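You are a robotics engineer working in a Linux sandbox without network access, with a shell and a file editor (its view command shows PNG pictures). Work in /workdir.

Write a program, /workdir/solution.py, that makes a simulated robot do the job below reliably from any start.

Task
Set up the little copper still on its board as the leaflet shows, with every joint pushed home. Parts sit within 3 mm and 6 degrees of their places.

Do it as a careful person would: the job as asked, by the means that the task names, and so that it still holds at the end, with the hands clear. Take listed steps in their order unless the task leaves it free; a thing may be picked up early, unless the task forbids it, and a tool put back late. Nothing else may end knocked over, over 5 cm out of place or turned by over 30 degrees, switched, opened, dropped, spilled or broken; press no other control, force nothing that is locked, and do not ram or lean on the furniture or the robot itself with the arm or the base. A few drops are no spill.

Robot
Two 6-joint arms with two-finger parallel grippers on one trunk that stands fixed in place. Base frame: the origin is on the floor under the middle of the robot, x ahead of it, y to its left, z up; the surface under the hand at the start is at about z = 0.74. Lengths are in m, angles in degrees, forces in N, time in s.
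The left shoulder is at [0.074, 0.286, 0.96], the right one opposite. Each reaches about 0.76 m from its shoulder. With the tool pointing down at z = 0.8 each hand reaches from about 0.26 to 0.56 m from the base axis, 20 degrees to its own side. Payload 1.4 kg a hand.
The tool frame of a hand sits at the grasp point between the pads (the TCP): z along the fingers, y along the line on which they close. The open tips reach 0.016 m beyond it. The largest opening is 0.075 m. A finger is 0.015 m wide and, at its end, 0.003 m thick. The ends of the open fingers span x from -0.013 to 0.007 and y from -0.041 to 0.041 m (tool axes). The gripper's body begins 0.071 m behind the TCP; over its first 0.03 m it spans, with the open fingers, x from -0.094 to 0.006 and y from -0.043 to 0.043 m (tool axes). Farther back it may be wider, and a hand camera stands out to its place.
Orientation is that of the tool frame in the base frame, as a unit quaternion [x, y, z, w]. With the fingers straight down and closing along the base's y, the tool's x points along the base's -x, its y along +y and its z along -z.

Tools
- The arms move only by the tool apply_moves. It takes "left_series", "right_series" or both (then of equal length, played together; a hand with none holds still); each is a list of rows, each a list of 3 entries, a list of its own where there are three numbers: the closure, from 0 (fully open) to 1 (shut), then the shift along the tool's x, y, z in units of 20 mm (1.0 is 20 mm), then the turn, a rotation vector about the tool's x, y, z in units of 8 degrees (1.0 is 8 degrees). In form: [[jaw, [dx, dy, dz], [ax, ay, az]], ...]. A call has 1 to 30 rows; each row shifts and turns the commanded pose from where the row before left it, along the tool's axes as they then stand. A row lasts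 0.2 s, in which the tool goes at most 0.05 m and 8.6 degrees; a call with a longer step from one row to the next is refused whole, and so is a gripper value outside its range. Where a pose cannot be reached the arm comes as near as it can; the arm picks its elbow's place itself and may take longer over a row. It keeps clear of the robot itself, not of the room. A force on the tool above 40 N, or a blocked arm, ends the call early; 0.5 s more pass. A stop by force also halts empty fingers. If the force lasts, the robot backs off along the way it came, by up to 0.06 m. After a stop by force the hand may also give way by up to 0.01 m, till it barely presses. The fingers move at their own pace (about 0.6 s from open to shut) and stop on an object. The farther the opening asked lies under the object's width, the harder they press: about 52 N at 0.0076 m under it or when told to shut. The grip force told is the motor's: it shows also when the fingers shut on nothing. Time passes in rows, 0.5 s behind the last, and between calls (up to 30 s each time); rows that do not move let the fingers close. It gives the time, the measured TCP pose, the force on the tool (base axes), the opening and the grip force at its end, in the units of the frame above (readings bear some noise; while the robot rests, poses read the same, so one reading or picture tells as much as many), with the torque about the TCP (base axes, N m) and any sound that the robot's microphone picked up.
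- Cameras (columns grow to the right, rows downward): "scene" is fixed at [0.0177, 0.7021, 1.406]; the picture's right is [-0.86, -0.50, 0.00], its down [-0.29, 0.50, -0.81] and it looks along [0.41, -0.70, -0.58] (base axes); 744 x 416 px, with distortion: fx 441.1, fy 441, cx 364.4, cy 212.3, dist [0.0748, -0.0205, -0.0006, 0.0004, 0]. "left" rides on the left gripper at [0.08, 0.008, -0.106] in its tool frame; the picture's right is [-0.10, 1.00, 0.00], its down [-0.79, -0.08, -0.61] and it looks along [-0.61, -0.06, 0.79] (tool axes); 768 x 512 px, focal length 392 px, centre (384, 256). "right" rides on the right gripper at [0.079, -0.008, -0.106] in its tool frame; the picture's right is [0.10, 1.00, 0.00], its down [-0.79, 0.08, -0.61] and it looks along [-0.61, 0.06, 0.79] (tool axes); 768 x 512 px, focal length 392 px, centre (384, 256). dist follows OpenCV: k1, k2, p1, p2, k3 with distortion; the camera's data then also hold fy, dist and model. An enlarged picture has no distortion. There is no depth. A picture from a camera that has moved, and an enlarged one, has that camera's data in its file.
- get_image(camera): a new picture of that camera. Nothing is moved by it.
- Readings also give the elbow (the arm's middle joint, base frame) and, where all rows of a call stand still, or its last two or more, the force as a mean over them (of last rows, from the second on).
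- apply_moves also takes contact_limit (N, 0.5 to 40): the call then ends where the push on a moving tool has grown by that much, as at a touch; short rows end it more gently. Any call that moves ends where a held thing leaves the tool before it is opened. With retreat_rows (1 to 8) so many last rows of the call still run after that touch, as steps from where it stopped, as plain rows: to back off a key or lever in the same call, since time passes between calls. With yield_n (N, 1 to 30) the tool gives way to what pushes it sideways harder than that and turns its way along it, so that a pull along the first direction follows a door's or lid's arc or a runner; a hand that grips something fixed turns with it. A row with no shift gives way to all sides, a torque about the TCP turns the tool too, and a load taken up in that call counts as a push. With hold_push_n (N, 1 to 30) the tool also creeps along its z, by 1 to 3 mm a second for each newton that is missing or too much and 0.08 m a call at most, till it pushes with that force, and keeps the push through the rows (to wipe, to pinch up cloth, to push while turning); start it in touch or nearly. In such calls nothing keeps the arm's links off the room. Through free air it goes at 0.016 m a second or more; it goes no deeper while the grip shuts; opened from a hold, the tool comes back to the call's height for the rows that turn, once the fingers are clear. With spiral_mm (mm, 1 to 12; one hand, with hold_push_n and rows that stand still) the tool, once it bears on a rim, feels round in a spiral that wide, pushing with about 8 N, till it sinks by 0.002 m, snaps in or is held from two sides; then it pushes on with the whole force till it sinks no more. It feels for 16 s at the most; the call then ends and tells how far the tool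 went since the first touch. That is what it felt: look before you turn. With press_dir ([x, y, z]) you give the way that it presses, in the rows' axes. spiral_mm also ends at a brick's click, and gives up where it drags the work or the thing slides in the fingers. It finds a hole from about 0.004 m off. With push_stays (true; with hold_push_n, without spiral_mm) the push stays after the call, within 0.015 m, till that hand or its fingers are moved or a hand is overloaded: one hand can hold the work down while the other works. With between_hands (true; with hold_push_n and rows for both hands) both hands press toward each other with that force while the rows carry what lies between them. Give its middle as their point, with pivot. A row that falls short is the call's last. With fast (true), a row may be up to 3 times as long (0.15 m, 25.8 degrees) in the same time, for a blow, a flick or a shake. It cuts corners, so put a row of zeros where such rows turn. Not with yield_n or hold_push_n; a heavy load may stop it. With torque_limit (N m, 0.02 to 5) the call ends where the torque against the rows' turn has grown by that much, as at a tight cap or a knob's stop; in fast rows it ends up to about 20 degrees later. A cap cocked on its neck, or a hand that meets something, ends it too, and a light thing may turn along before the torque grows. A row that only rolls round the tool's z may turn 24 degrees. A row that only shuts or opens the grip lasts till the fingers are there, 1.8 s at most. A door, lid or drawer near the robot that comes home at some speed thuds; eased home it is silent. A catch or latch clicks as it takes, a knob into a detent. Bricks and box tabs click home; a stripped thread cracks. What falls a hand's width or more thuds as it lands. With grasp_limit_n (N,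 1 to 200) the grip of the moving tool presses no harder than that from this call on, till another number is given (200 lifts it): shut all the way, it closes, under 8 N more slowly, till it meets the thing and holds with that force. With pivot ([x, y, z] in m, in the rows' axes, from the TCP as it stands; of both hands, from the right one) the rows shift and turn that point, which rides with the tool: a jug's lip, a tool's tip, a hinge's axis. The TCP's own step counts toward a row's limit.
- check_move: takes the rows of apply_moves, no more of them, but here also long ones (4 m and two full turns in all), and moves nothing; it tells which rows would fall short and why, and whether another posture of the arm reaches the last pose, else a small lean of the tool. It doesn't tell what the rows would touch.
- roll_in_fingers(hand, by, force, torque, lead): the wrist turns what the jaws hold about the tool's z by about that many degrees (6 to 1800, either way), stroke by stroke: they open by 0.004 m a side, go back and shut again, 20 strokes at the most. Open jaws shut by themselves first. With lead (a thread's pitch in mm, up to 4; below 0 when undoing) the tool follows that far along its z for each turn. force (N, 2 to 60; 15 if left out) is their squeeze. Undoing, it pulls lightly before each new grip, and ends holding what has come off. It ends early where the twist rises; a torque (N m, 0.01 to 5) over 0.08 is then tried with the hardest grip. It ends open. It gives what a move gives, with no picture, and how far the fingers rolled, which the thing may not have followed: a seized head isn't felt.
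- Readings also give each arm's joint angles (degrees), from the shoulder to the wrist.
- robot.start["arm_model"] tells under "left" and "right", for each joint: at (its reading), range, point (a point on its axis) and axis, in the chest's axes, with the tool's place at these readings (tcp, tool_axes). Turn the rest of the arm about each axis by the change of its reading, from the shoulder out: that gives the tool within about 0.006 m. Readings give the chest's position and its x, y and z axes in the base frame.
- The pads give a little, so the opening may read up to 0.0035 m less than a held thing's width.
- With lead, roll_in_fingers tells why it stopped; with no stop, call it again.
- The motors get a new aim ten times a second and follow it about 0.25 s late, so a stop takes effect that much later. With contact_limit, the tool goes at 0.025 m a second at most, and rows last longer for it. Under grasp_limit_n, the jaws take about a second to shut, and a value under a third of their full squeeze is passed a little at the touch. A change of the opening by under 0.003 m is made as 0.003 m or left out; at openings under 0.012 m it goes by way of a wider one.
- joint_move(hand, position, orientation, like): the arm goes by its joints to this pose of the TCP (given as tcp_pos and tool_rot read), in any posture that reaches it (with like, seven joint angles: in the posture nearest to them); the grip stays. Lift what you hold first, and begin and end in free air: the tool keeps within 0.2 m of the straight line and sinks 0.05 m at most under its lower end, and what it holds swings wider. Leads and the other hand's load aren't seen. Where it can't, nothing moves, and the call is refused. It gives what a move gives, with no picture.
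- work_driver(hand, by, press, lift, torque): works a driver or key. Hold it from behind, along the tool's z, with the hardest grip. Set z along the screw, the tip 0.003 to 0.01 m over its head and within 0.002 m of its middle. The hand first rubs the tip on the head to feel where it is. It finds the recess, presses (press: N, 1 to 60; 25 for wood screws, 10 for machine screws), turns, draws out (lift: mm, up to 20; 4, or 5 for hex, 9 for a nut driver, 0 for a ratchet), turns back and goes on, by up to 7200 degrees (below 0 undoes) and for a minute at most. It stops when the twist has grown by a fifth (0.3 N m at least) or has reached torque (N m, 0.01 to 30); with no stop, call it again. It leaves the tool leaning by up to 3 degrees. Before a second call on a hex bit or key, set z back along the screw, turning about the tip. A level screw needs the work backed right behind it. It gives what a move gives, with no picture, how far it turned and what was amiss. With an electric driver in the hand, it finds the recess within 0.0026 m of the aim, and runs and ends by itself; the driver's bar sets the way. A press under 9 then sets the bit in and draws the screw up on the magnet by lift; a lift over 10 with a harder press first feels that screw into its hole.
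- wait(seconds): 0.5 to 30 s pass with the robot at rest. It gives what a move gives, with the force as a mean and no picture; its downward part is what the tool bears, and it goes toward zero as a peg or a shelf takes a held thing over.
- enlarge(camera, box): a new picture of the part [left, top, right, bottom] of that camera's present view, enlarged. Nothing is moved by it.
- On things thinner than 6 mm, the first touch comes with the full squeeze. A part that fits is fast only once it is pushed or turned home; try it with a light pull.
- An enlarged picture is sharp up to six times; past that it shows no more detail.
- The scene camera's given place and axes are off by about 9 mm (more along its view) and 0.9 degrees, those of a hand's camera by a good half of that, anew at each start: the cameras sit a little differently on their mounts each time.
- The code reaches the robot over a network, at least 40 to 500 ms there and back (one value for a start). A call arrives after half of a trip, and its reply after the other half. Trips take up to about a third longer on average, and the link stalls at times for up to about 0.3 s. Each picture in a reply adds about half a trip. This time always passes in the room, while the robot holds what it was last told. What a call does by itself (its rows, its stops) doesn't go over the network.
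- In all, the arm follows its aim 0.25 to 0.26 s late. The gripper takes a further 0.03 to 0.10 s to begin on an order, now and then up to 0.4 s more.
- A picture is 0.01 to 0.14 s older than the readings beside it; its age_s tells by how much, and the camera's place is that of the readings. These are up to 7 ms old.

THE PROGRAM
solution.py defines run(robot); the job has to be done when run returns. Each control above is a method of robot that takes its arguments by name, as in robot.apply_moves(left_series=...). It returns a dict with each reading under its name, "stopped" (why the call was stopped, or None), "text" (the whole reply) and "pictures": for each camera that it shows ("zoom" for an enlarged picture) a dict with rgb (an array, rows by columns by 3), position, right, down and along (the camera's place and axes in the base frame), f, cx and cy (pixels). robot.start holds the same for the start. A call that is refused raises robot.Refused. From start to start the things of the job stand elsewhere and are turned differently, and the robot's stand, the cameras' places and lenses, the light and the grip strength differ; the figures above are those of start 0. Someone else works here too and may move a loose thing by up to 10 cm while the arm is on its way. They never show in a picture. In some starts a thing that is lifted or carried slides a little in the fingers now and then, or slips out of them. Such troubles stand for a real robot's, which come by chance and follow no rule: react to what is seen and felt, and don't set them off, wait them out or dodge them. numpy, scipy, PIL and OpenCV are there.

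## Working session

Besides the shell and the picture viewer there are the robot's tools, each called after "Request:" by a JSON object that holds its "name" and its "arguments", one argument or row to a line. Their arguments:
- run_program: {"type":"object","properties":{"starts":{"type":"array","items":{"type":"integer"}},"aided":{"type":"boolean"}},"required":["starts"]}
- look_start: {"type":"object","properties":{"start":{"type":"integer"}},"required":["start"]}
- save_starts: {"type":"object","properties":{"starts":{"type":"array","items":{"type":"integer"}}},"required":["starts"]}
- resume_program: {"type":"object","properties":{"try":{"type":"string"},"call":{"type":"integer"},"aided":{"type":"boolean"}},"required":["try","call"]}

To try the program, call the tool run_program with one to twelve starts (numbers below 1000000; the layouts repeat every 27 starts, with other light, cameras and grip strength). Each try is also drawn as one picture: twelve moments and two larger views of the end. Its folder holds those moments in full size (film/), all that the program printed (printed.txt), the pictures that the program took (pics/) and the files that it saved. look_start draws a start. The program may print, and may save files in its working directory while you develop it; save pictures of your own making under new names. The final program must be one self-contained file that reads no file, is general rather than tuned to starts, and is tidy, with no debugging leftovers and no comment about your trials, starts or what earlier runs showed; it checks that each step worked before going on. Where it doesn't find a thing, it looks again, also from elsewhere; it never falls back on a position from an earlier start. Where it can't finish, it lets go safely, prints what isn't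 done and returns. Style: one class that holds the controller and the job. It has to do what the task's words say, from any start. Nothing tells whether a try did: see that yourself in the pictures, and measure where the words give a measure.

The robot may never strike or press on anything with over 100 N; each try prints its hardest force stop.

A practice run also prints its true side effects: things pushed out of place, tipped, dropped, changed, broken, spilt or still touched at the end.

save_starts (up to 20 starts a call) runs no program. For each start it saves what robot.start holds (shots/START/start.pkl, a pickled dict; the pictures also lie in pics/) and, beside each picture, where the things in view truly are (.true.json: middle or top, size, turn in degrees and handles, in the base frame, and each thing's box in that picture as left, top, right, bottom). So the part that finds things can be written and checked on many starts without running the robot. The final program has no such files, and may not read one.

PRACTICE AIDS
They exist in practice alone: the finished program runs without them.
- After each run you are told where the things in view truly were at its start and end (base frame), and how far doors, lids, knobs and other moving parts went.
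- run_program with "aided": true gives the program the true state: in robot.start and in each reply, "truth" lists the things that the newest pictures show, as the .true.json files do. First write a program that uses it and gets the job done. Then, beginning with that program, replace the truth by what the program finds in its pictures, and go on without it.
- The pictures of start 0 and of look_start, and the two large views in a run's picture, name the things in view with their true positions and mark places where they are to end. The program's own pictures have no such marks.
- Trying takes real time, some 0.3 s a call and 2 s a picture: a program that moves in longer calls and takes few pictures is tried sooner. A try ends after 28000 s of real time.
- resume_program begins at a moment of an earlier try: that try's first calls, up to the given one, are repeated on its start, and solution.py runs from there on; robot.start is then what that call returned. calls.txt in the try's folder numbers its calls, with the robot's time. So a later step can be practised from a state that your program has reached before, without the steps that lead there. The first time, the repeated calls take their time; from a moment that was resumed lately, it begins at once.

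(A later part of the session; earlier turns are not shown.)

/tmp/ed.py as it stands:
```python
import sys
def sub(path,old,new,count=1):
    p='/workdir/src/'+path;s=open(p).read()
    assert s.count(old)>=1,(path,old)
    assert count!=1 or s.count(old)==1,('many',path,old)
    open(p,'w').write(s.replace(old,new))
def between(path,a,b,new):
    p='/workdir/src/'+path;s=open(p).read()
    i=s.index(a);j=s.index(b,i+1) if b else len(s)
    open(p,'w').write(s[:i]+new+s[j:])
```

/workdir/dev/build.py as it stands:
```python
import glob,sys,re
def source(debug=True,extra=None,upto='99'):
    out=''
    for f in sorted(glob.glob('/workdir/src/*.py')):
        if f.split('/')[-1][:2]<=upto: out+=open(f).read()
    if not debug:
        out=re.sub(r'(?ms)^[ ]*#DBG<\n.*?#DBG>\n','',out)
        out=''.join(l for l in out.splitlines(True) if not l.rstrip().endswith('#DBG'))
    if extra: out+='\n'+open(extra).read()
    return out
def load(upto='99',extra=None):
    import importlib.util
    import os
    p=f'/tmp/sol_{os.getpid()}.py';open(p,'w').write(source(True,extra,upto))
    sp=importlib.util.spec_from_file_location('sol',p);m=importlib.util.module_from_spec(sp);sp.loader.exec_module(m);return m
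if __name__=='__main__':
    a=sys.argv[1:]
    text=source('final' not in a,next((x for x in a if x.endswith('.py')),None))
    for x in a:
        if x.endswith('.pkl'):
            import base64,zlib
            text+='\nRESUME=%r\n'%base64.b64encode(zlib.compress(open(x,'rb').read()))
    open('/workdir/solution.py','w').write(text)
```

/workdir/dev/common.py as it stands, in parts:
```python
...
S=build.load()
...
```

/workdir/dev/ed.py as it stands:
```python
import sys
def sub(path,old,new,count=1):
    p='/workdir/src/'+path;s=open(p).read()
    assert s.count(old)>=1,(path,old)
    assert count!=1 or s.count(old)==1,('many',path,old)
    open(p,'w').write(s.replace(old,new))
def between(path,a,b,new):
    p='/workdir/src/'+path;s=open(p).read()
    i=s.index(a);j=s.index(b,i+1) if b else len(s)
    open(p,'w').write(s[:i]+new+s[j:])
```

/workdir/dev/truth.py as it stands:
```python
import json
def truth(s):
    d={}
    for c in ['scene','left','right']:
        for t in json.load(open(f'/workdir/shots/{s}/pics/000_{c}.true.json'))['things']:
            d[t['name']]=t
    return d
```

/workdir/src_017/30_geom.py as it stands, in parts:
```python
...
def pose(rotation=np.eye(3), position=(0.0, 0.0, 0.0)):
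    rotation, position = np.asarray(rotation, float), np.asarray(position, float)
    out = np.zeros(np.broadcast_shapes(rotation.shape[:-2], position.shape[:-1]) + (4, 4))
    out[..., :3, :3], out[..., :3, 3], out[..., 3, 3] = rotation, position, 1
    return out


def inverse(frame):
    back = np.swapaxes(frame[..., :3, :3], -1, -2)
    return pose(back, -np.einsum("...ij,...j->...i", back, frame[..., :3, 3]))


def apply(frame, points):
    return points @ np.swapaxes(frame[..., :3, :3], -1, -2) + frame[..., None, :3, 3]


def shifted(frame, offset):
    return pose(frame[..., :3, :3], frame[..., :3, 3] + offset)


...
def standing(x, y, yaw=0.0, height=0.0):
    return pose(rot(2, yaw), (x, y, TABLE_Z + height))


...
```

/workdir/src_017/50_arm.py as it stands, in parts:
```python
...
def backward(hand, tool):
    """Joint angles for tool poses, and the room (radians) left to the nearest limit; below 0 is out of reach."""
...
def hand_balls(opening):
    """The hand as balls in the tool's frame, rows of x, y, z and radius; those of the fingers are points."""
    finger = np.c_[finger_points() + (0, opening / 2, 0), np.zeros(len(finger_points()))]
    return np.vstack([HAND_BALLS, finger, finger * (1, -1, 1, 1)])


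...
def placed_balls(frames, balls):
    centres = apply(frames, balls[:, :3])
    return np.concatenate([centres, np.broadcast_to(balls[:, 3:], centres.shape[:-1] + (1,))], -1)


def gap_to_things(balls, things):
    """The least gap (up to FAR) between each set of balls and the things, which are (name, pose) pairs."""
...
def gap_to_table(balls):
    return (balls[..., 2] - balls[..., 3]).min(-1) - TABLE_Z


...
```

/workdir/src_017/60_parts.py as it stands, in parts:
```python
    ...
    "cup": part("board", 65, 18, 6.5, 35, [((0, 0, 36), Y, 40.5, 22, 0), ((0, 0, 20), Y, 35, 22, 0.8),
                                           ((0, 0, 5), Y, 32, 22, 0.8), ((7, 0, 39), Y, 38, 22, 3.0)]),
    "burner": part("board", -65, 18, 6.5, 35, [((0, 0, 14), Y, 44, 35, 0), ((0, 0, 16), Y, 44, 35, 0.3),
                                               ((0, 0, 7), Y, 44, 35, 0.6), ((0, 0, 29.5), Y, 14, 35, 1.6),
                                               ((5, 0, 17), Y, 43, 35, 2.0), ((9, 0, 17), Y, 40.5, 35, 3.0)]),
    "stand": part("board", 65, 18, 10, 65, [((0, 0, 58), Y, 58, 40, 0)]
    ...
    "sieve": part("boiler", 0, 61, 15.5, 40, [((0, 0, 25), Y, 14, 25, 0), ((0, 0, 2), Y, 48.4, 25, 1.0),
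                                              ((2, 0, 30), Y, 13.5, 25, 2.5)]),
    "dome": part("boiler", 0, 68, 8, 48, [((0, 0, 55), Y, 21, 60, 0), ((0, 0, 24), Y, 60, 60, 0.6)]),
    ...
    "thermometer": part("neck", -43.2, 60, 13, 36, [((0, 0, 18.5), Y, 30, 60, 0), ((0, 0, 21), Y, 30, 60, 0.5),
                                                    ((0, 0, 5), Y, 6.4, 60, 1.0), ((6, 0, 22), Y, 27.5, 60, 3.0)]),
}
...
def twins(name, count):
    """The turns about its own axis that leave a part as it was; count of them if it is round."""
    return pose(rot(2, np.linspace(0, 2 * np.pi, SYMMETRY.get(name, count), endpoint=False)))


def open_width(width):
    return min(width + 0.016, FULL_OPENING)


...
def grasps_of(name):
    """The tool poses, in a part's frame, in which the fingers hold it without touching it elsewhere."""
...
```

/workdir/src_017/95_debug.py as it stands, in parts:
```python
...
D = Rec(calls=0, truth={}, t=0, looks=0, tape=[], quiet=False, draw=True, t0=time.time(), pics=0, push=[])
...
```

```bash
cd /workdir; cat src/95_debug.py; cat dev/dry.py; cat dev/sum.sh; cat dev/l.sh
```

```text
#DBG<
import os, pickle, time, traceback
np.set_printoptions(precision=2, suppress=True, linewidth=200)
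NAMES = {'still board': 'board', 'spirit burner': 'burner', 'iron furnace': 'furnace', 'copper boiler': 'boiler', 'herb sieve': 'sieve', 'copper dome': 'dome', 'tasting cup': 'cup', 'tub stand': 'stand', 'cooling tub': 'tub', 'copper worm': 'worm', 'swan neck': 'neck', 'thermometer': 'thermometer', 'pipe holder': 'pipe holder', 'thermometer holder': 'block', 'leaflet': 'leaflet'}
D = Rec(calls=0, truth={}, t=0, looks=0, tape=[], quiet=False, draw=True, t0=time.time(), pics=0, push=[])


def log(*a):
    line = "[%d %.0fs] " % (D.calls, D.t) + " ".join(str(np.array(x)) if isinstance(x, (list, tuple)) and x and isinstance(x[0], float) else str(x) for x in a)
    if D.quiet:
        print(line)
    else:
        open("log.txt", "a").write(line + "\n")


def dbg_call(B, control, arguments, reply):
    D.calls += 1
    D.t = reply.get("t", D.t)
    for t in reply.get("truth") or []:
        if t["centre"][1] > -0.8 or t["name"] != "leaflet":
            D.truth[NAMES.get(t["name"], t["name"])] = dict(t, call=D.calls)
    if not D.quiet:
        D.tape.append((control, {k: v for k, v in arguments.items() if "series" not in k},
                       {**{k: v for k, v in reply.items() if k != "pictures"},
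                        "pictures": {c: {k: v for k, v in p.items() if k != "rgb"} for c, p in (reply.get("pictures") or {}).items()}}))
    extra = [l for l in reply["text"].splitlines() if not l.startswith(("t:", "left_", "right_", "chest", "truth", "picture", "left joints", "right joints", "stops so far", "stopped in"))]
    if control in ("apply_moves", "wait") and (reply["stopped"] or extra):
        log("   call", control, {k: v for k, v in arguments.items() if "series" not in k}, "stopped:", (reply["stopped"] or "")[:110], "|", " / ".join(extra)[:400])


def dbg_draw(view, things, scale=1.0):
    im = np.uint8(255 * (np.clip(view.image[..., ::-1], 0, 255) / 255) ** 0.75)
    im[view.hidden > 0] = im[view.hidden > 0] // 2 + np.uint8([0, 0, 40])
    im = cv2.resize(im, None, fx=scale, fy=scale, interpolation=cv2.INTER_CUBIC)
    near = {n: b for n, b in things.items() if in_sight(view, n, b.pose)}
    for n, b in near.items():
        e = visible_edges(view, n, b.pose, [(m, c.pose, 2e-4) for m, c in near.items() if m != n])
        if len(e.index):
            for p, r in zip((edges_in_view(view, e, b.pose)[0] + .5) * scale - .5, e.rim):
                cv2.circle(im, tuple(int(v) for v in np.round(p * 16)), 11, (0, 255, 0) if r else (255, 0, 255), -1, cv2.LINE_AA, 4)
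    return im


def dbg_tile(ims, cols, out):
    w, h = max(i.shape[1] for i in ims), max(i.shape[0] for i in ims)
    W = np.zeros((h * ((len(ims) + cols - 1) // cols), w * cols, 3), np.uint8)
    for k, i in enumerate(ims):
        W[k // cols * h:k // cols * h + i.shape[0], k % cols * w:k % cols * w + i.shape[1]] = i
    cv2.imwrite(out, W, [cv2.IMWRITE_JPEG_QUALITY, 85])


def dbg_truth(B, name):
    t, b = D.truth.get(name), D.truth.get("board")
    if not t or not b:
        return ""
    rel = rot(2, -b["yaw"] * DEG) @ (np.array(t["centre"]) - b["centre"]) * 1000
    est = ""
    if name in B.things:
        c = apply(inverse(B.things["board"].pose) @ B.things[name].pose, shape_of(name).middle[None])[0] * 1000
        est = " est %s lean %.1f" % (c[:2], lean_of(B.things[name].pose) / DEG)
    return "TRUE(%d) %s rel %s z %s tilt %s yaw %s%s" % (t["call"], name, rel[:2], (np.array(t["foot_top_z"]) - .74) * 1000, t["tilt"], t["yaw"], est)


def dbg_look(B, arms, views, things, support):
    D.looks += 1
    text = " ".join("%s:%.0f/%.2f" % (n[:4], *backing(support, n)) for n in things if backing(support, n)[0] > 20)
    log("look %d" % D.looks, [a.hand for a in arms], text)
    for a in arms:
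        d = difference(a.tool.pose, a.tool.mean)
        log("     ", a.hand, "surprise", d[:3] * 1000, d[3:] / DEG, "F", a.force, "w %.1f" % (a.width * 1000))
        if a.holds:
            th = B.things[a.holds]
            d = difference(inverse(a.tool.pose) @ th.pose, th.mean)
            log("      grip change", d[:3] * 1000, d[3:] / DEG, "sd", np.sqrt(np.diag(th.cov))[:3] * 1000, np.sqrt(np.diag(th.cov))[3:] / DEG, dbg_truth(B, a.holds))
    if D.draw:
        dbg_tile([dbg_draw(v, things) for v in views], 2 if len(views) > 1 else 1, "look%03d.jpg" % D.looks)


def dbg_plan(B, name, best):
    t0, t1 = B.things[name].pose @ best.twin @ best.grasp.frame, best.goal @ best.grasp.frame
    log("plan", name, best.arm.hand, best.to, "cost %.2f" % best.cost, "grasp", best.grasp.middle * 1000, "w %.0f" % (best.grasp.width * 1000), "pad", apply(inverse(best.grasp.frame), best.grasp.middle[None])[0] * 1000,
        "tilt %.0f" % (np.arccos(-t0[2, 2]) / DEG), "q", backward(best.arm.hand, t0)[0].round(2) / DEG // 1, "->", backward(best.arm.hand, t1)[0] / DEG // 1, "goal", best.goal[:3, 3], "lean %.0f" % (lean_of(best.goal) / DEG))


def dbg_examined(B, views, find):
    D.looks += 1
    log("examined", find.name, "%.2f/%.0f" % (find.support, find.length), "picture", D.looks, middle_of(find.name, find.pose) * 1000, "lean %.0f" % (lean_of(find.pose) / DEG), D.truth.get(find.name, {}).get("centre"), D.truth.get(find.name, {}).get("tilt"))
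    if D.draw and views:
        dbg_tile([dbg_draw(v, {**B.known(), find.name: body(find.pose)}) for v in views[:6]], 2, "look%03d.jpg" % D.looks)


def dbg_survey(B, views):
    if D.draw:
        dbg_tile([dbg_draw(v, {**B.things, **{n: body(f) for n, f in B.bulk}}, 0.66) for v in views], 4, "survey.jpg")
    log("missing", [n for n in [*PARTS, *FIXTURES] if n not in B.things], "lost", B.lost)


def dbg_height(B, name, goal):
    d = difference(B.things[name].pose, B.aligned(name, goal))
    return "off %s %s" % (d[:3] * 1000, d[3:] / DEG)


def dbg_save(B, name):
    if not D.quiet:
        log("===== %s (resume at call %d)" % (name, D.calls))
        pickle.dump(({k: v for k, v in vars(B).items() if k != "robot"}, D.truth, D.calls, D.looks), open("state_%s.pkl" % name, "wb"))


def dbg_resume(B):
    if "RESUME" not in globals():
        return False
    import base64, zlib
    state, D.truth, D.calls, D.looks = pickle.loads(zlib.decompress(base64.b64decode(RESUME)))
    vars(B).update(state)
    return True


def dbg_run(B):
    try:
        B.work()
    except Exception:
        log(traceback.format_exc())
        print(traceback.format_exc()[-600:])
    print("; ".join(l.split("] ", 1)[1].strip()[8:90] for l in open("log.txt") if "TROUBLE" in l)[:700])
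    log("end; real %.0f s, cpu %.0f s" % (time.time() - D.t0, time.process_time()))
    pickle.dump((D.tape, {k: v for k, v in B.robot.start.items() if k != "pictures"}, {c: {k: v for k, v in p.items() if k != "rgb"} for c, p in B.robot.start["pictures"].items()}), open("tape.pkl", "wb"))
#DBG>
"""Dry run: perfect arms, perfect sight. Tests plans and ways."""
from common import *
from t_plan import scene
class Dry:
    class Refused(Exception): pass
    def __init__(s,B):
        s.B=B;s.tool={h:a.reading.copy() for h,a in B.arms.items()};s.width={h:a.width for h,a in B.arms.items()};s.low=(1,None);s.holding={};s.rows=0
    def reply(s):
        r=dict(stopped=None,text='',pictures={},t=s.rows*0.2)
        for h in s.tool:
            q,room=S.backward(h,s.tool[h])
            r.update({h+'_tcp_pos':s.tool[h][:3,3],h+'_tool_rot':S.Rotation.from_matrix(s.tool[h][:3,:3]).as_quat(),h+'_joint angles':np.insert(q/S.DEG,2,0),h+'_gripper_width':s.width[h],h+'_contact_force':[0,0,0]})
        return r
    def wait(s,**a): return s.reply()
    def apply_moves(s,**a):
        for h in s.tool:
            for jaw,d,t in a.get(h+'_series',[]):
                s.rows+=1
                new=s.tool[h]@S.pose(S.turn(np.array(t)*8*S.DEG),np.array(d)*0.02)
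                if S.backward(h,new)[1]<-1*S.DEG: S.log('TROUBLE OUT OF REACH',h,S.backward(h,new)[0]/S.DEG)
                s.tool[h]=new;s.width[h]=max((1-jaw)*0.075,s.holding.get(h,0)*(jaw==1))
        return s.reply()
class DryBuilder(S.StillBuilder):
    def look(self,arms,focus=None): return [],{}
    def confirm(self,name,views): self.lose(name);self.note(S.Rec(name=name,pose=self.things[name].pose))
    def refind(self,name): self.lost.discard(name)
    def grip(self,arm,name,grasp):
        self.robot.holding[arm.hand]=grasp.width;super().grip(arm,name,grasp)
    def open_and_leave(self,arm): self.robot.holding.pop(arm.hand);super().open_and_leave(arm)
    def press(self,arm): pass
    def lower(self,arm,goal): self.slide(arm,S.shifted(arm.tool.pose,-self.height_over(arm,goal)*S.UP))
    def watch(self,arm,name,goal): return super().watch(arm,name,goal) if WATCH else S.Rec(arms=[arm],zone=goal[None,:3,3],grip=self.things[name].mean)
WATCH='w' in sys.argv
def dry(B,only=None):
    B.__class__=DryBuilder;B.robot=Dry(B);lines=[];t=time.time()
    S.log=lambda *a:lines.append('<'+' '.join(str(x) for x in a[1:])+'>') if str(a[0]).startswith('TROUBLE') else None
    S.dbg_plan=lambda B,name,best:None if B.holder() and best.to=='seat' and best.cost<4 else lines.append('%s %s%s%.1f'%(name[:4],best.arm.hand[0],{'seat':'','table':'T','hand':'H'}[best.to],best.cost)) if best.to!='seat' or best.cost>3 else None
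    old=S.shortest_way
    def sw(n,test):
        t=time.time();r=old(n,test);lines.append('prm%s%.0fs'%('!' if r is None else '',time.time()-t));return r
    S.shortest_way=sw
    if only:
        for n in S.PARTS:
            if n==only: break
            B.things[n]=S.body(B.seat_of(n),S.SEAT_DOUBT,B.things[S.PARTS[n].base]);B.seated.append(n)
        B.next_part=lambda:None if only in B.seated else only
    else: B.barred=B.barred_parts()
    r=B.attempt(B.assemble);S.shortest_way=old
    return ('FAIL ' if r else 'ok ')+'%.0fs '%(time.time()-t)+'; '.join(lines)
if __name__=='__main__':
    for s in [int(a) for a in sys.argv[1:] if a.isdigit()]:
        B=scene(s)
        if len(B.things)<14: print(s,'lacks',[n for n in [*S.PARTS,*S.FIXTURES] if n not in B.things]);continue
        print(s,dry(B)[:900],flush=True)
#!/bin/bash
# sum.sh run [width]: troubles and notable events of all starts of a run
for d in /workdir/runs/$1_*; do echo "== $(basename $d) $(tail -1 $d/log.txt | cut -c1-60)"
grep -E "TROUBLE|REFOUND|Traceback|Error|passed its limit|blocked|out of reach|heard| plan \w+ \w+ (hand|table)" $d/log.txt | sed -E 's/ +/ /g; s/\[ /[/g; s/call apply_moves//; s/stopped: stopped in //; s/ grasp \[.*goal/ goal/; s/out of reach, approached as far as the arm can//' | cut -c1-${2:-150} | head -${3:-14}; done
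#!/bin/bash
# l.sh run part [pattern]
awk -v p="$2" '/=====/{on=($4==p)} on' /workdir/runs/$1/log.txt | grep -E "${3:-.}" | sed -E 's/ +/ /g; s/\[ /[/g; s/stopped: stopped in //; s/the force on the tool changed.*/touch/' | cut -c1-${W:-200}
```

```bash
cd /workdir; cat dev/common.py; sed -n 1,40p dev/t_plan.py; cat dev/t_slips.py
```

```text
import sys,json,glob,time,pickle,os; sys.path.insert(0,'/workdir/dev')
import numpy as np,cv2
import build
from truth import truth
S=build.load()
np.set_printoptions(precision=2,suppress=True,linewidth=170)
NAMES={'still board':'board','spirit burner':'burner','iron furnace':'furnace','copper boiler':'boiler','herb sieve':'sieve','copper dome':'dome','tasting cup':'cup','tub stand':'stand','cooling tub':'tub','copper worm':'worm','swan neck':'neck','thermometer':'thermometer','pipe holder':'pipe holder','thermometer holder':'block','leaflet':'leaflet'}
def pic(f):
    d=json.load(open(f[:-4]+'.json'));d['rgb']=cv2.imread(f)[...,::-1].copy();return d
def true_poses(s):
    out={}
    for n,t in truth(s).items():
        if n in NAMES and NAMES[n] in S.SHAPES:
            out[NAMES[n]]=S.standing(*t['centre'][:2],np.radians(t['yaw']),t['foot_top_z'][0]-.74)
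    return out
def tile(ims,cols,out):
    w=max(i.shape[1] for i in ims);h=max(i.shape[0] for i in ims)
    W=np.zeros((h*((len(ims)+cols-1)//cols),w*cols,3),np.uint8)
    for k,i in enumerate(ims): W[k//cols*h:k//cols*h+i.shape[0],k%cols*w:k%cols*w+i.shape[1]]=i
    cv2.imwrite(out,W)
class Fake:
    class Refused(Exception): pass
    def __init__(s,n): s.start=pickle.load(open(f'/workdir/shots/{n}/start.pkl','rb'))
class End(BaseException): pass
class Replay:
    """Gives the replies of an earlier try in order. loose: pictures are matched in order, other calls get the readings before the next picture."""
    class Refused(Exception): pass
    def __init__(s,run,stop=None,loose=False):
        s.dir=f'/workdir/runs/{run}';s.tape,start,pics=pickle.load(open(s.dir+'/tape.pkl','rb'))
        s.files=sorted(glob.glob(s.dir+'/pics/*.png'));s.k=0;s.stop=stop;s.loose=loose
        s.start=dict(start,pictures={c:dict(p,rgb=np.zeros((512,768,3),np.uint8)) for c,p in pics.items()})
        s.files=[f for f in s.files if not f.split('/')[-1].startswith('000')]
        s.number={};n=0
        for i,t in enumerate(s.tape):
            for c in t[2]['pictures']: s.number[i,c]=n;n+=1
        assert n==len(s.files),(n,len(s.files))
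    def reply(s,i):
        r=s.tape[i][2]
        return dict(r,pictures={c:dict(p,rgb=cv2.imread(s.files[s.number[i,c]])[...,::-1].copy()) for c,p in r['pictures'].items()})
    def __getattr__(s,name):
        def f(**a):
            if s.k>=len(s.tape) or (s.stop and s.k>=s.stop): raise End()
            if s.loose:
                j=next((j for j in range(s.k,len(s.tape)) if s.tape[j][0] in('get_image','enlarge')),None)
                if j is None: raise End()
                if name in('get_image','enlarge'): s.k=j+1;return s.reply(j)
                i=max([i for i in range(j) if s.tape[i][2].get('left_tcp_pos') is not None],default=None)
                return dict(s.start if i is None else s.tape[i][2],pictures={},stopped=None)
            if s.tape[s.k][0]!=name: print('DIVERGED at',s.k,name,s.tape[s.k][0]);raise End()
            s.k+=1;return s.reply(s.k-1)
        return f
def replay(run,stop=None,loose=False,draw=False):
    S.D.quiet=True;S.D.draw=draw;B=S.StillBuilder(Replay(run,stop,loose))
    try: B.work()
    except End: pass
    except Exception:
        import traceback;traceback.print_exc()
    return B
def state(run,name):
    import sys;sys.modules.setdefault('solution',S)
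    S.D.quiet=True;B=S.StillBuilder(Fake(0));st,S.D.truth,_,_=pickle.load(open(f'/workdir/runs/{run}/state_{name}.pkl','rb'));vars(B).update(st);return B
from common import *
S.D.quiet=True
def scene(s):
    B=S.StillBuilder(Fake(s));T=true_poses(s);B.searching=False
    if os.path.exists('/workdir/dev/T%d.pkl'%s): T=pickle.load(open('/workdir/dev/T%d.pkl'%s,'rb'))
    B.things={n:S.on_table(M) for n,M in T.items() if n in S.PARTS or n in S.FIXTURES};B.bulk+=[('leaflet',T['leaflet'])] if 'leaflet' in T else []
    return B
def route(B,n,show=False):
    out=[];t=time.time()
    S.dbg_plan=lambda B,name,best:out.append('%s%s%.1f'%(best.arm.hand[0],{'seat':'','table':'T','hand':'H'}[best.to],best.cost)+('(%.0f)'%(S.lean_of(best.goal)/S.DEG) if best.to!='seat' else ''))
    for k in range(5):
        p=B.plan(n,n in B.barred)
        if p is None: out.append('FAIL');break
        B.things[n]=S.on_table(p.goal)
        if n in B.barred: B.barred.remove(n);break
        if p.to!='table': break
    return '>'.join(out)+(' [%.0fs]'%(time.time()-t) if time.time()-t>4 else '')
if __name__=='__main__':
  for s in map(int,sys.argv[1:]):
    B=scene(s);line=[]
    t=time.time();B.barred=B.barred_parts();line.append('barred %s %.0fs'%(B.barred,time.time()-t))
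    for n in list(B.barred): line.append(n[:4]+' '+route(B,n))
    for n in S.PARTS:
        if n in B.things: line.append(n[:4]+' '+route(B,n))
        B.things[n]=S.on_table(B.seat_of(n))
    print(s,'; '.join(line),flush=True)
from common import *
import re
for run in sorted(glob.glob('../runs/0[1-9]*')):
    if not os.path.exists(run+'/log.txt') or (len(sys.argv)>1 and run.split('/')[-1]<sys.argv[1]): continue
    L=open(run+'/log.txt').read().splitlines()
    ev=[(k,l) for k,l in enumerate(L) if l.startswith('[') and ('slipped out' in l or 'left the' in l and 'TROUBLE' in l)]
    n=sum('gripped' in l for l in L)
    if not ev: print(run[8:],'grips',n);continue
    tape=pickle.load(open(run+'/tape.pkl','rb'))[0] if os.path.exists(run+'/tape.pkl') else None
    for k,l in ev:
        c=int(re.match(r'\[(\d+) (\d+)',l)[1]);g=[x for x in L[:k] if 'gripped' in x][-1];gc=int(re.match(r'\[(\d+)',g)[1])
        hand='left' if 'left hand' in l else 'right'
        info=''
        if tape:
            p=[np.array(tape[i-1][2].get(hand+'_tcp_pos') or [0,0,0]) for i in (gc,c)]
            info='moved %s mm after %.1fs'%(((p[1]-p[0])*1000).round(),tape[c-1][2]['t']-tape[gc-1][2]['t'])
        nxt=[x for x in L[k:] if 'REFOUND' in x or 'nowhere' in x][:1]
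        print(run[8:],'grips',n,'|',g.split('] ')[1][8:34],'calls',c-gc,info,'|',re.sub(r'.*(z \[.*tilt \d+).*',r'\1',nxt[0])[-40:] if nxt else '')
```

```bash
cd /workdir/dev; cat t_reach.py; cat t_why.py; cat build.py; grep -n "lens\|camera" ../old/* 2>/dev/null | head -5; ./sum.sh 017 170 6 | head -60
```

```text
from common import *
S.D.quiet=True
B=S.StillBuilder(Fake(0))
def cost(name,x,y,yaw=0):
    B.things={};h=0
    if name=='thermometer': B.things['block']=S.on_table(S.standing(x,y,.5));h=.005
    if name=='neck': B.things['pipe holder']=S.on_table(S.standing(x,y,yaw));h=.006
    B.things[name]=S.on_table(S.standing(x,y,yaw,h));G=S.grasps_of(name)
    P=B.place(name,B.things[name].pose,G);own=np.array([g.cost for g in G])
    for _ in range(3000):
        hand,k=np.unravel_index((P.least+own).argmin(),P.least.shape)
        if not B.check_grasp(P,hand,G,k): break
    c=(P.least+own).min();return c
for name in sys.argv[1:] or S.PARTS:
  for yaw in ((0,45,90,135) if name=='stand' else (0,45,90,135,180,225,270,315) if name=='neck' else (0,)):
    print('%-6s %3d'%(name[:6],yaw),'far',' '.join('%4.1f'%cost(name,.06+d,.3,yaw*S.DEG) for d in (.62,.64,.66,.68,.70,.72,.74)),
      '| near',' '.join('%4.1f'%cost(name,x,y,yaw*S.DEG) for y in (.38,.2,0.) for x in (.16,.18,.2)),flush=True)
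from common import *
import __main__
S.D.quiet=True
def state(run,part):
    B=S.StillBuilder(Fake(0));vars(B).update(pickle.load(open(f'/workdir/runs/{run}/state_{part}.pkl','rb'))[0]);return B
def why(B,name,frame=None,over=None,opening=None):
    G=S.grasps_of(name);frame=B.things[name].pose if frame is None else frame
    P=B.place(name,frame,G,over or S.LIFT,opening or S.open_width)
    for h,arm in enumerate(B.arms.values()):
        ok=np.argwhere(np.isfinite(P.costs[h]));print(arm.hand,'reachable',len(ok))
        rows=[]
        for t,g in sorted(ok.tolist(),key=lambda i:P.costs[h,i[0],i[1]]+G[i[1]].cost)[:400]:
            tool=P.frames[t]@G[g].frame;obs=B.obstacles([name])
            up=S.shifted(tool,np.outer((0,.5,1),P.over*S.UP));_,q,room=S.order_for(arm,up)
            gap=B.gaps(arm,q,up,G[g].width,obs,alone=True)
            w=B.way_in(arm,tool,P.opening(G[g].width),obs+[(name,P.frames[t])])[0]
            rows.append((min(gap.min()*1000,room.min()/S.DEG),'c%.1f'%P.costs[h,t,g],'tilt %.0f'%(np.arccos(-tool[2,2])/S.DEG),'mid',G[g].middle*1000,'gap',gap*1000,'room',room/S.DEG,'in',round(w,1),'q',q[0]/S.DEG//1))
        for r in sorted(rows,key=lambda r:-r[0])[:4]: print('   ',*r[1:])
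if __name__=='__main__':
    B=state(sys.argv[1],sys.argv[2]);n=sys.argv[2];print(B.things[n].pose[:3,3],[(m,b.pose[:2,3]) for m,b in B.things.items() if 0<S.norm(b.pose[:2,3]-B.things[n].pose[:2,3])<.2],[(m,f[:2,3]) for m,f in B.bulk])
    why(B,n);why(B,n,B.seat_of(n),S.PARTS[n].over,S.release_width)
import glob,sys,re
def source(debug=True,extra=None,upto='99'):
    out=''
    for f in sorted(glob.glob('/workdir/src/*.py')):
        if f.split('/')[-1][:2]<=upto: out+=open(f).read()
    if not debug:
        out=re.sub(r'(?ms)^[ ]*#DBG<\n.*?#DBG>\n','',out)
        out=''.join(l for l in out.splitlines(True) if not l.rstrip().endswith('#DBG'))
    if extra: out+='\n'+open(extra).read()
    return out
def load(upto='99',extra=None):
    import importlib.util
    import os
    p=f'/tmp/sol_{os.getpid()}.py';open(p,'w').write(source(True,extra,upto))
    sp=importlib.util.spec_from_file_location('sol',p);m=importlib.util.module_from_spec(sp);sp.loader.exec_module(m);return m
if __name__=='__main__':
    a=sys.argv[1:]
    text=source('final' not in a,next((x for x in a if x.endswith('.py')),None))
    for x in a:
        if x.endswith('.pkl'):
            import base64,zlib
            text+='\nRESUME=%r\n'%base64.b64encode(zlib.compress(open(x,'rb').read()))
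    open('/workdir/solution.py','w').write(text)
== 017_start11 [933 1440s] end; real 1265 s, cpu 342 s
[54 132s] TROUBLE advance the cup is not where it was
[76 191s] REFOUND cup [446.17 -529.21 739.96] lean 0 TRUE(76) cup rel [-476.74 -146.19] z [0. 42.] tilt 0 yaw 59.0 est [-476.84 -150.87] lean 0.0
[652 959s] plan neck right hand cost 9.22 goal [0.31 -0.16 0.9 ] lean 20
[657 992s] TROUBLE advance the neck is not where it was
[745 1162s] REFOUND neck [497.72 -409.14 743.63] lean 2 TRUE(745) neck rel [-349.92 -177.97] z [6. 79.] tilt 0 yaw -169.0 est [-353.05 -183.22] lean 2.4
[745 1162s] plan neck right hand cost 8.78 goal [0.42 0.14 0.94] lean 50
== 017_start12 [315 610s] end; real 544 s, cpu 168 s
[107 200s] TROUBLE advance no grasp takes the burner to its place
[134 251s] REFOUND burner [755.48 377.71 739.98] lean 0 TRUE(134) burner rel [229.54 430.06] z [0. 35.] tilt 0 yaw 133.0 est [232.15 432.52] lean 0.0
[134 251s] TROUBLE advance no grasp takes the burner to its place
[159 298s] REFOUND burner [754.99 377.43 739.98] lean 0 TRUE(159) burner rel [229.54 430.06] z [0. 35.] tilt 0 yaw 133.0 est [232.9 431.89] lean 0.0
[159 298s] TROUBLE advance no grasp takes the burner to its place
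[187 351s] REFOUND burner [754.9 377.01 739.98] lean 0 TRUE(187) burner rel [229.54 430.06] z [0. 35.] tilt 0 yaw 133.0 est [233.31 431.39] lean 0.0
== 017_start16 [823 1169s] end; real 1032 s, cpu 200 s
[50 92s] plan stand left table cost 5.86 goal [0.46 -0.26 0.74] lean 0
[69 152s] plan stand left table cost 4.49 goal [0.3 0.16 0.74] lean 0
[656 911s] plan neck right hand cost 6.48 goal [0.35 0.09 0.81] lean 14
[674 960s] plan neck right hand cost 6.03 goal [0.33 0.06 0.85] lean 17
== 017_start19 [770 1323s] end; real 1042 s, cpu 202 s
[313 563s] TROUBLE advance the tub slipped out of the right hand
[337 604s] REFOUND tub [685.09 -338.07 739.97] lean 0 TRUE(337) tub rel [22.64 -384.82] z [0. 77.] tilt 0 yaw 44.0 est [22.29 -386.73] lean 0.0
[700 1201s]  {} stopped: | right hand : row 7 (row 7: the arm would meet the other arm; short by 0.006 m and 0.0 degrees)
== 017_start2 [799 1125s] end; real 977 s, cpu 198 s
[642 862s] plan neck right hand cost 7.32 goal [0.38 0.11 0.83] lean 39
[654 904s] plan neck right hand cost 6.58 goal [0.37 0.15 0.79] lean 6
== 017_start6 [413 962s] end; real 968 s, cpu 430 s
[66 147s]  {} row 9 (right hand): the held thing left the tool; the commanded pose is now the measured one | heard: thud
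[66 147s] TROUBLE advance the cup slipped out of the right hand
[67 149s]  {} stopped: | heard: thud
[242 551s] TROUBLE advance the cup is nowhere to be seen
[412 953s] TROUBLE advance the cup is nowhere to be seen
[413 962s] TROUBLE build the cup is nowhere to be seen
```

```bash
cd /workdir/dev; cat > t_far.py <<'E'
from common import *
S.D.quiet=True
def far(name,h=0,top=5):
    rows=[]
    ds=np.arange(0.62,0.80,0.001)
    for g in S.grasps_of(name):
        best=None
        for tw in S.twins(name,4):
            tools=S.pose(np.eye(3),np.c_[.06+ds,.3+0*ds,.74+h+0*ds])@tw@g.frame
            ok=(S.backward('left',tools)[1]>0.3*S.DEG)&(S.backward('left',S.shifted(tools,0.035*S.UP))[1]>0)
            if ok.any():
                t=tools[ok][-1];balls=S.placed_balls(t,S.hand_balls(S.open_width(g.width)))
                obs=[('block',S.standing(.06+ds[ok][-1],.3))] if name=='thermometer' else []
                gap=min(S.gap_to_table(balls),S.gap_to_things(balls,obs))
                rows.append((ds[ok][-1],gap*1000,np.degrees(np.arccos(-t[2,2])),g.cost,(g.middle*1000).round(1).tolist(),(S.apply(S.inverse(g.frame),g.middle[None])[0]*1000).round().tolist()))
    for mid in sorted({tuple(r[4]) for r in rows}):
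        rr=sorted([r for r in rows if tuple(r[4])==mid and r[1]>0],reverse=True)[:1]+sorted([r for r in rows if tuple(r[4])==mid and r[1]>1.2 and r[5][2]<=12],reverse=True)[:1]
        print(name,mid,' | '.join('d %.3f gap %.1f tilt %.0f cost %.1f pad %s'%(r[0],r[1],r[2],r[3],r[5][2]) for r in rr))
if __name__=='__main__':
    for n in sys.argv[1:]: far(n,.005*(n=='thermometer'))
E
python3 t_far.py burner cup sieve thermometer furnace tub boiler worm dome
```

```text
burner (0.0, 0.0, 7.0) d 0.705 gap 1.3 tilt 50 cost 2.2 pad 15.0
burner (0.0, 0.0, 14.0) d 0.704 gap 8.3 tilt 50 cost 1.6 pad 15.0 | d 0.702 gap 6.4 tilt 50 cost 0.9 pad 12.0
burner (0.0, 0.0, 16.0) d 0.704 gap 10.3 tilt 50 cost 1.9 pad 15.0 | d 0.702 gap 8.4 tilt 50 cost 1.2 pad 12.0
burner (0.0, 0.0, 29.5) d 0.684 gap 24.1 tilt 45 cost 3.1 pad 15.0
burner (5.0, 0.0, 17.0) d 0.699 gap 11.3 tilt 50 cost 3.6 pad 15.0 | d 0.697 gap 9.4 tilt 50 cost 2.9 pad 12.0
burner (9.0, 0.0, 17.0) d 0.695 gap 11.3 tilt 50 cost 4.6 pad 15.0 | d 0.693 gap 9.4 tilt 50 cost 3.9 pad 12.0
cup (0.0, 0.0, 5.0) 
cup (0.0, 0.0, 20.0) d 0.721 gap 2.7 tilt 55 cost 2.4 pad 15.0 | d 0.700 gap 10.4 tilt 50 cost 1.4 pad 9.0
cup (0.0, 0.0, 36.0) d 0.736 gap 5.0 tilt 60 cost 1.7 pad 15.0 | d 0.733 gap 3.5 tilt 60 cost 1.0 pad 12.0
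cup (7.0, 0.0, 39.0) d 0.729 gap 8.0 tilt 60 cost 4.7 pad 15.0 | d 0.726 gap 6.5 tilt 60 cost 4.0 pad 12.0
sieve (0.0, 0.0, 2.0) 
sieve (0.0, 0.0, 25.0) d 0.721 gap 7.7 tilt 55 cost 1.6 pad 15.0 | d 0.719 gap 6.0 tilt 55 cost 0.9 pad 12.0
sieve (2.0, 0.0, 30.0) d 0.719 gap 12.7 tilt 55 cost 4.1 pad 15.0 | d 0.716 gap 11.0 tilt 55 cost 3.4 pad 12.0
thermometer (0.0, 0.0, 18.5) d 0.721 gap 5.0 tilt 55 cost 1.6 pad 15.0 | d 0.719 gap 4.5 tilt 55 cost 0.9 pad 12.0
thermometer (0.0, 0.0, 21.0) d 0.721 gap 5.0 tilt 55 cost 2.1 pad 15.0 | d 0.719 gap 5.0 tilt 55 cost 1.4 pad 12.0
thermometer (6.0, 0.0, 22.0) d 0.715 gap 3.7 tilt 55 cost 4.6 pad 15.0 | d 0.712 gap 3.7 tilt 55 cost 3.9 pad 12.0
furnace (0.0, 47.5, 47.0) d 0.693 gap 30.0 tilt 50 cost 0.4 pad 6.0 | d 0.693 gap 30.0 tilt 50 cost 0.4 pad 6.0
tub (0.0, 35.5, 75.0) d 0.728 gap 30.0 tilt 60 cost 3.2 pad 9.0 | d 0.728 gap 30.0 tilt 60 cost 3.2 pad 9.0
tub (0.0, 36.5, 72.5) d 0.653 gap 30.0 tilt 40 cost 0.5 pad 9.0 | d 0.653 gap 30.0 tilt 40 cost 0.5 pad 9.0
boiler (0.0, 0.0, 70.0) d 0.761 gap 12.0 tilt 70 cost 1.7 pad 15.0 | d 0.758 gap 11.0 tilt 70 cost 1.0 pad 12.0
worm (0.0, 0.0, 45.0) d 0.749 gap 0.4 tilt 65 cost 2.7 pad 15.0 | d 0.733 gap 12.5 tilt 60 cost 2.0 pad 12.0
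worm (0.0, 0.0, 75.0) d 0.770 gap 3.8 tilt 75 cost 1.8 pad 15.0 | d 0.767 gap 3.1 tilt 75 cost 1.1 pad 12.0
dome (0.0, 0.0, 24.0) d 0.721 gap 6.7 tilt 55 cost 2.2 pad 15.0 | d 0.719 gap 5.0 tilt 55 cost 1.5 pad 12.0
dome (0.0, 0.0, 55.0) d 0.749 gap 10.4 tilt 65 cost 1.7 pad 15.0 | d 0.679 gap 30.0 tilt 45 cost 0.8 pad 12.0
```

```bash
cd /workdir/dev; cat > /tmp/e.py <<'E'
from ed import *
sub('60_parts.py','((7, 0, 39), Y, 38, 22, 3.0)','((-7, 0, 39), Y, 38, 22, 3.0)')
sub('60_parts.py','''((5, 0, 17), Y, 43, 35, 2.0), ((9, 0, 17), Y, 40.5, 35, 3.0)]),''','''((0, 0, 21), Y, 44, 35, 1.3), ((-7, 0, 21), Y, 42, 35, 3.0)]),''')
sub('60_parts.py','((2, 0, 30), Y, 13.5, 25, 2.5)','((-2, 0, 30), Y, 13.5, 25, 2.5)')
sub('60_parts.py','((6, 0, 22), Y, 27.5, 60, 3.0)','((-6, 0, 22), Y, 27.5, 60, 3.0)')
E
cp /tmp/e.py e_tmp.py; python3 e_tmp.py; python3 t_far.py burner cup sieve thermometer | cut -c1-140; python3 t_slips.py | grep -v "grips [0-9]*$" | cut -c1-190; python3 t_slips.py | wc -l
```

```text
burner (-7.0, 0.0, 21.0) d 0.728 gap 3.7 tilt 55 cost 4.6 pad 15.0 | d 0.725 gap 2.0 tilt 55 cost 3.9 pad 12.0
burner (0.0, 0.0, 7.0) d 0.705 gap 1.3 tilt 50 cost 2.2 pad 15.0
burner (0.0, 0.0, 14.0) d 0.704 gap 8.3 tilt 50 cost 1.6 pad 15.0 | d 0.702 gap 6.4 tilt 50 cost 0.9 pad 12.0
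burner (0.0, 0.0, 16.0) d 0.704 gap 10.3 tilt 50 cost 1.9 pad 15.0 | d 0.702 gap 8.4 tilt 50 cost 1.2 pad 12.0
burner (0.0, 0.0, 21.0) d 0.721 gap 3.7 tilt 55 cost 2.9 pad 15.0 | d 0.718 gap 2.0 tilt 55 cost 2.2 pad 12.0
burner (0.0, 0.0, 29.5) d 0.684 gap 24.1 tilt 45 cost 3.1 pad 15.0
cup (-7.0, 0.0, 39.0) d 0.743 gap 8.0 tilt 60 cost 4.7 pad 15.0 | d 0.740 gap 6.5 tilt 60 cost 4.0 pad 12.0
cup (0.0, 0.0, 5.0) 
cup (0.0, 0.0, 20.0) d 0.721 gap 2.7 tilt 55 cost 2.4 pad 15.0 | d 0.700 gap 10.4 tilt 50 cost 1.4 pad 9.0
cup (0.0, 0.0, 36.0) d 0.736 gap 5.0 tilt 60 cost 1.7 pad 15.0 | d 0.733 gap 3.5 tilt 60 cost 1.0 pad 12.0
sieve (-2.0, 0.0, 30.0) d 0.723 gap 12.7 tilt 55 cost 4.1 pad 15.0 | d 0.720 gap 11.0 tilt 55 cost 3.4 pad 12.0
sieve (0.0, 0.0, 2.0) 
sieve (0.0, 0.0, 25.0) d 0.721 gap 7.7 tilt 55 cost 1.6 pad 15.0 | d 0.719 gap 6.0 tilt 55 cost 0.9 pad 12.0
thermometer (-6.0, 0.0, 22.0) d 0.727 gap 3.7 tilt 55 cost 4.6 pad 15.0 | d 0.724 gap 3.7 tilt 55 cost 3.9 pad 12.0
thermometer (0.0, 0.0, 18.5) d 0.721 gap 5.0 tilt 55 cost 1.6 pad 15.0 | d 0.719 gap 4.5 tilt 55 cost 0.9 pad 12.0
thermometer (0.0, 0.0, 21.0) d 0.721 gap 5.0 tilt 55 cost 2.1 pad 15.0 | d 0.719 gap 5.0 tilt 55 cost 1.4 pad 12.0
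014_start17 grips 15 | burner width 42.8 of 44.0  calls 3 moved [108. -10.  56.] mm after 5.3s | z [ 0. 35.] tilt 0
014_start17 grips 15 | dome width 58.8 of 60.0 [  calls 3 moved [  2.  -1. 144.] mm after 4.8s | z [-27.  78.] tilt 123
014_start7 grips 4 | furnace width 7.5 of 7.0 [ calls 81 moved [-189.  160.  134.] mm after 113.5s | dvance the furnace is nowhere to be seen
015_start16 grips 1 | stand width 31.6 of 32.0 [ calls 1 moved [-3. -1. 29.] mm after 2.2s |  advance the stand is nowhere to be seen
017_start19 grips 12 | tub width 5.7 of 5.0 [-0.5 calls 3 moved [ 5.  1. 78.] mm after 5.7s | z [ 0. 77.] tilt 0
017_start6 grips 1 | cup width 37.9 of 40.5 [ 0 calls 3 moved [ 14.  44. 146.] mm after 5.3s | LE advance the cup is nowhere to be seen
36
```

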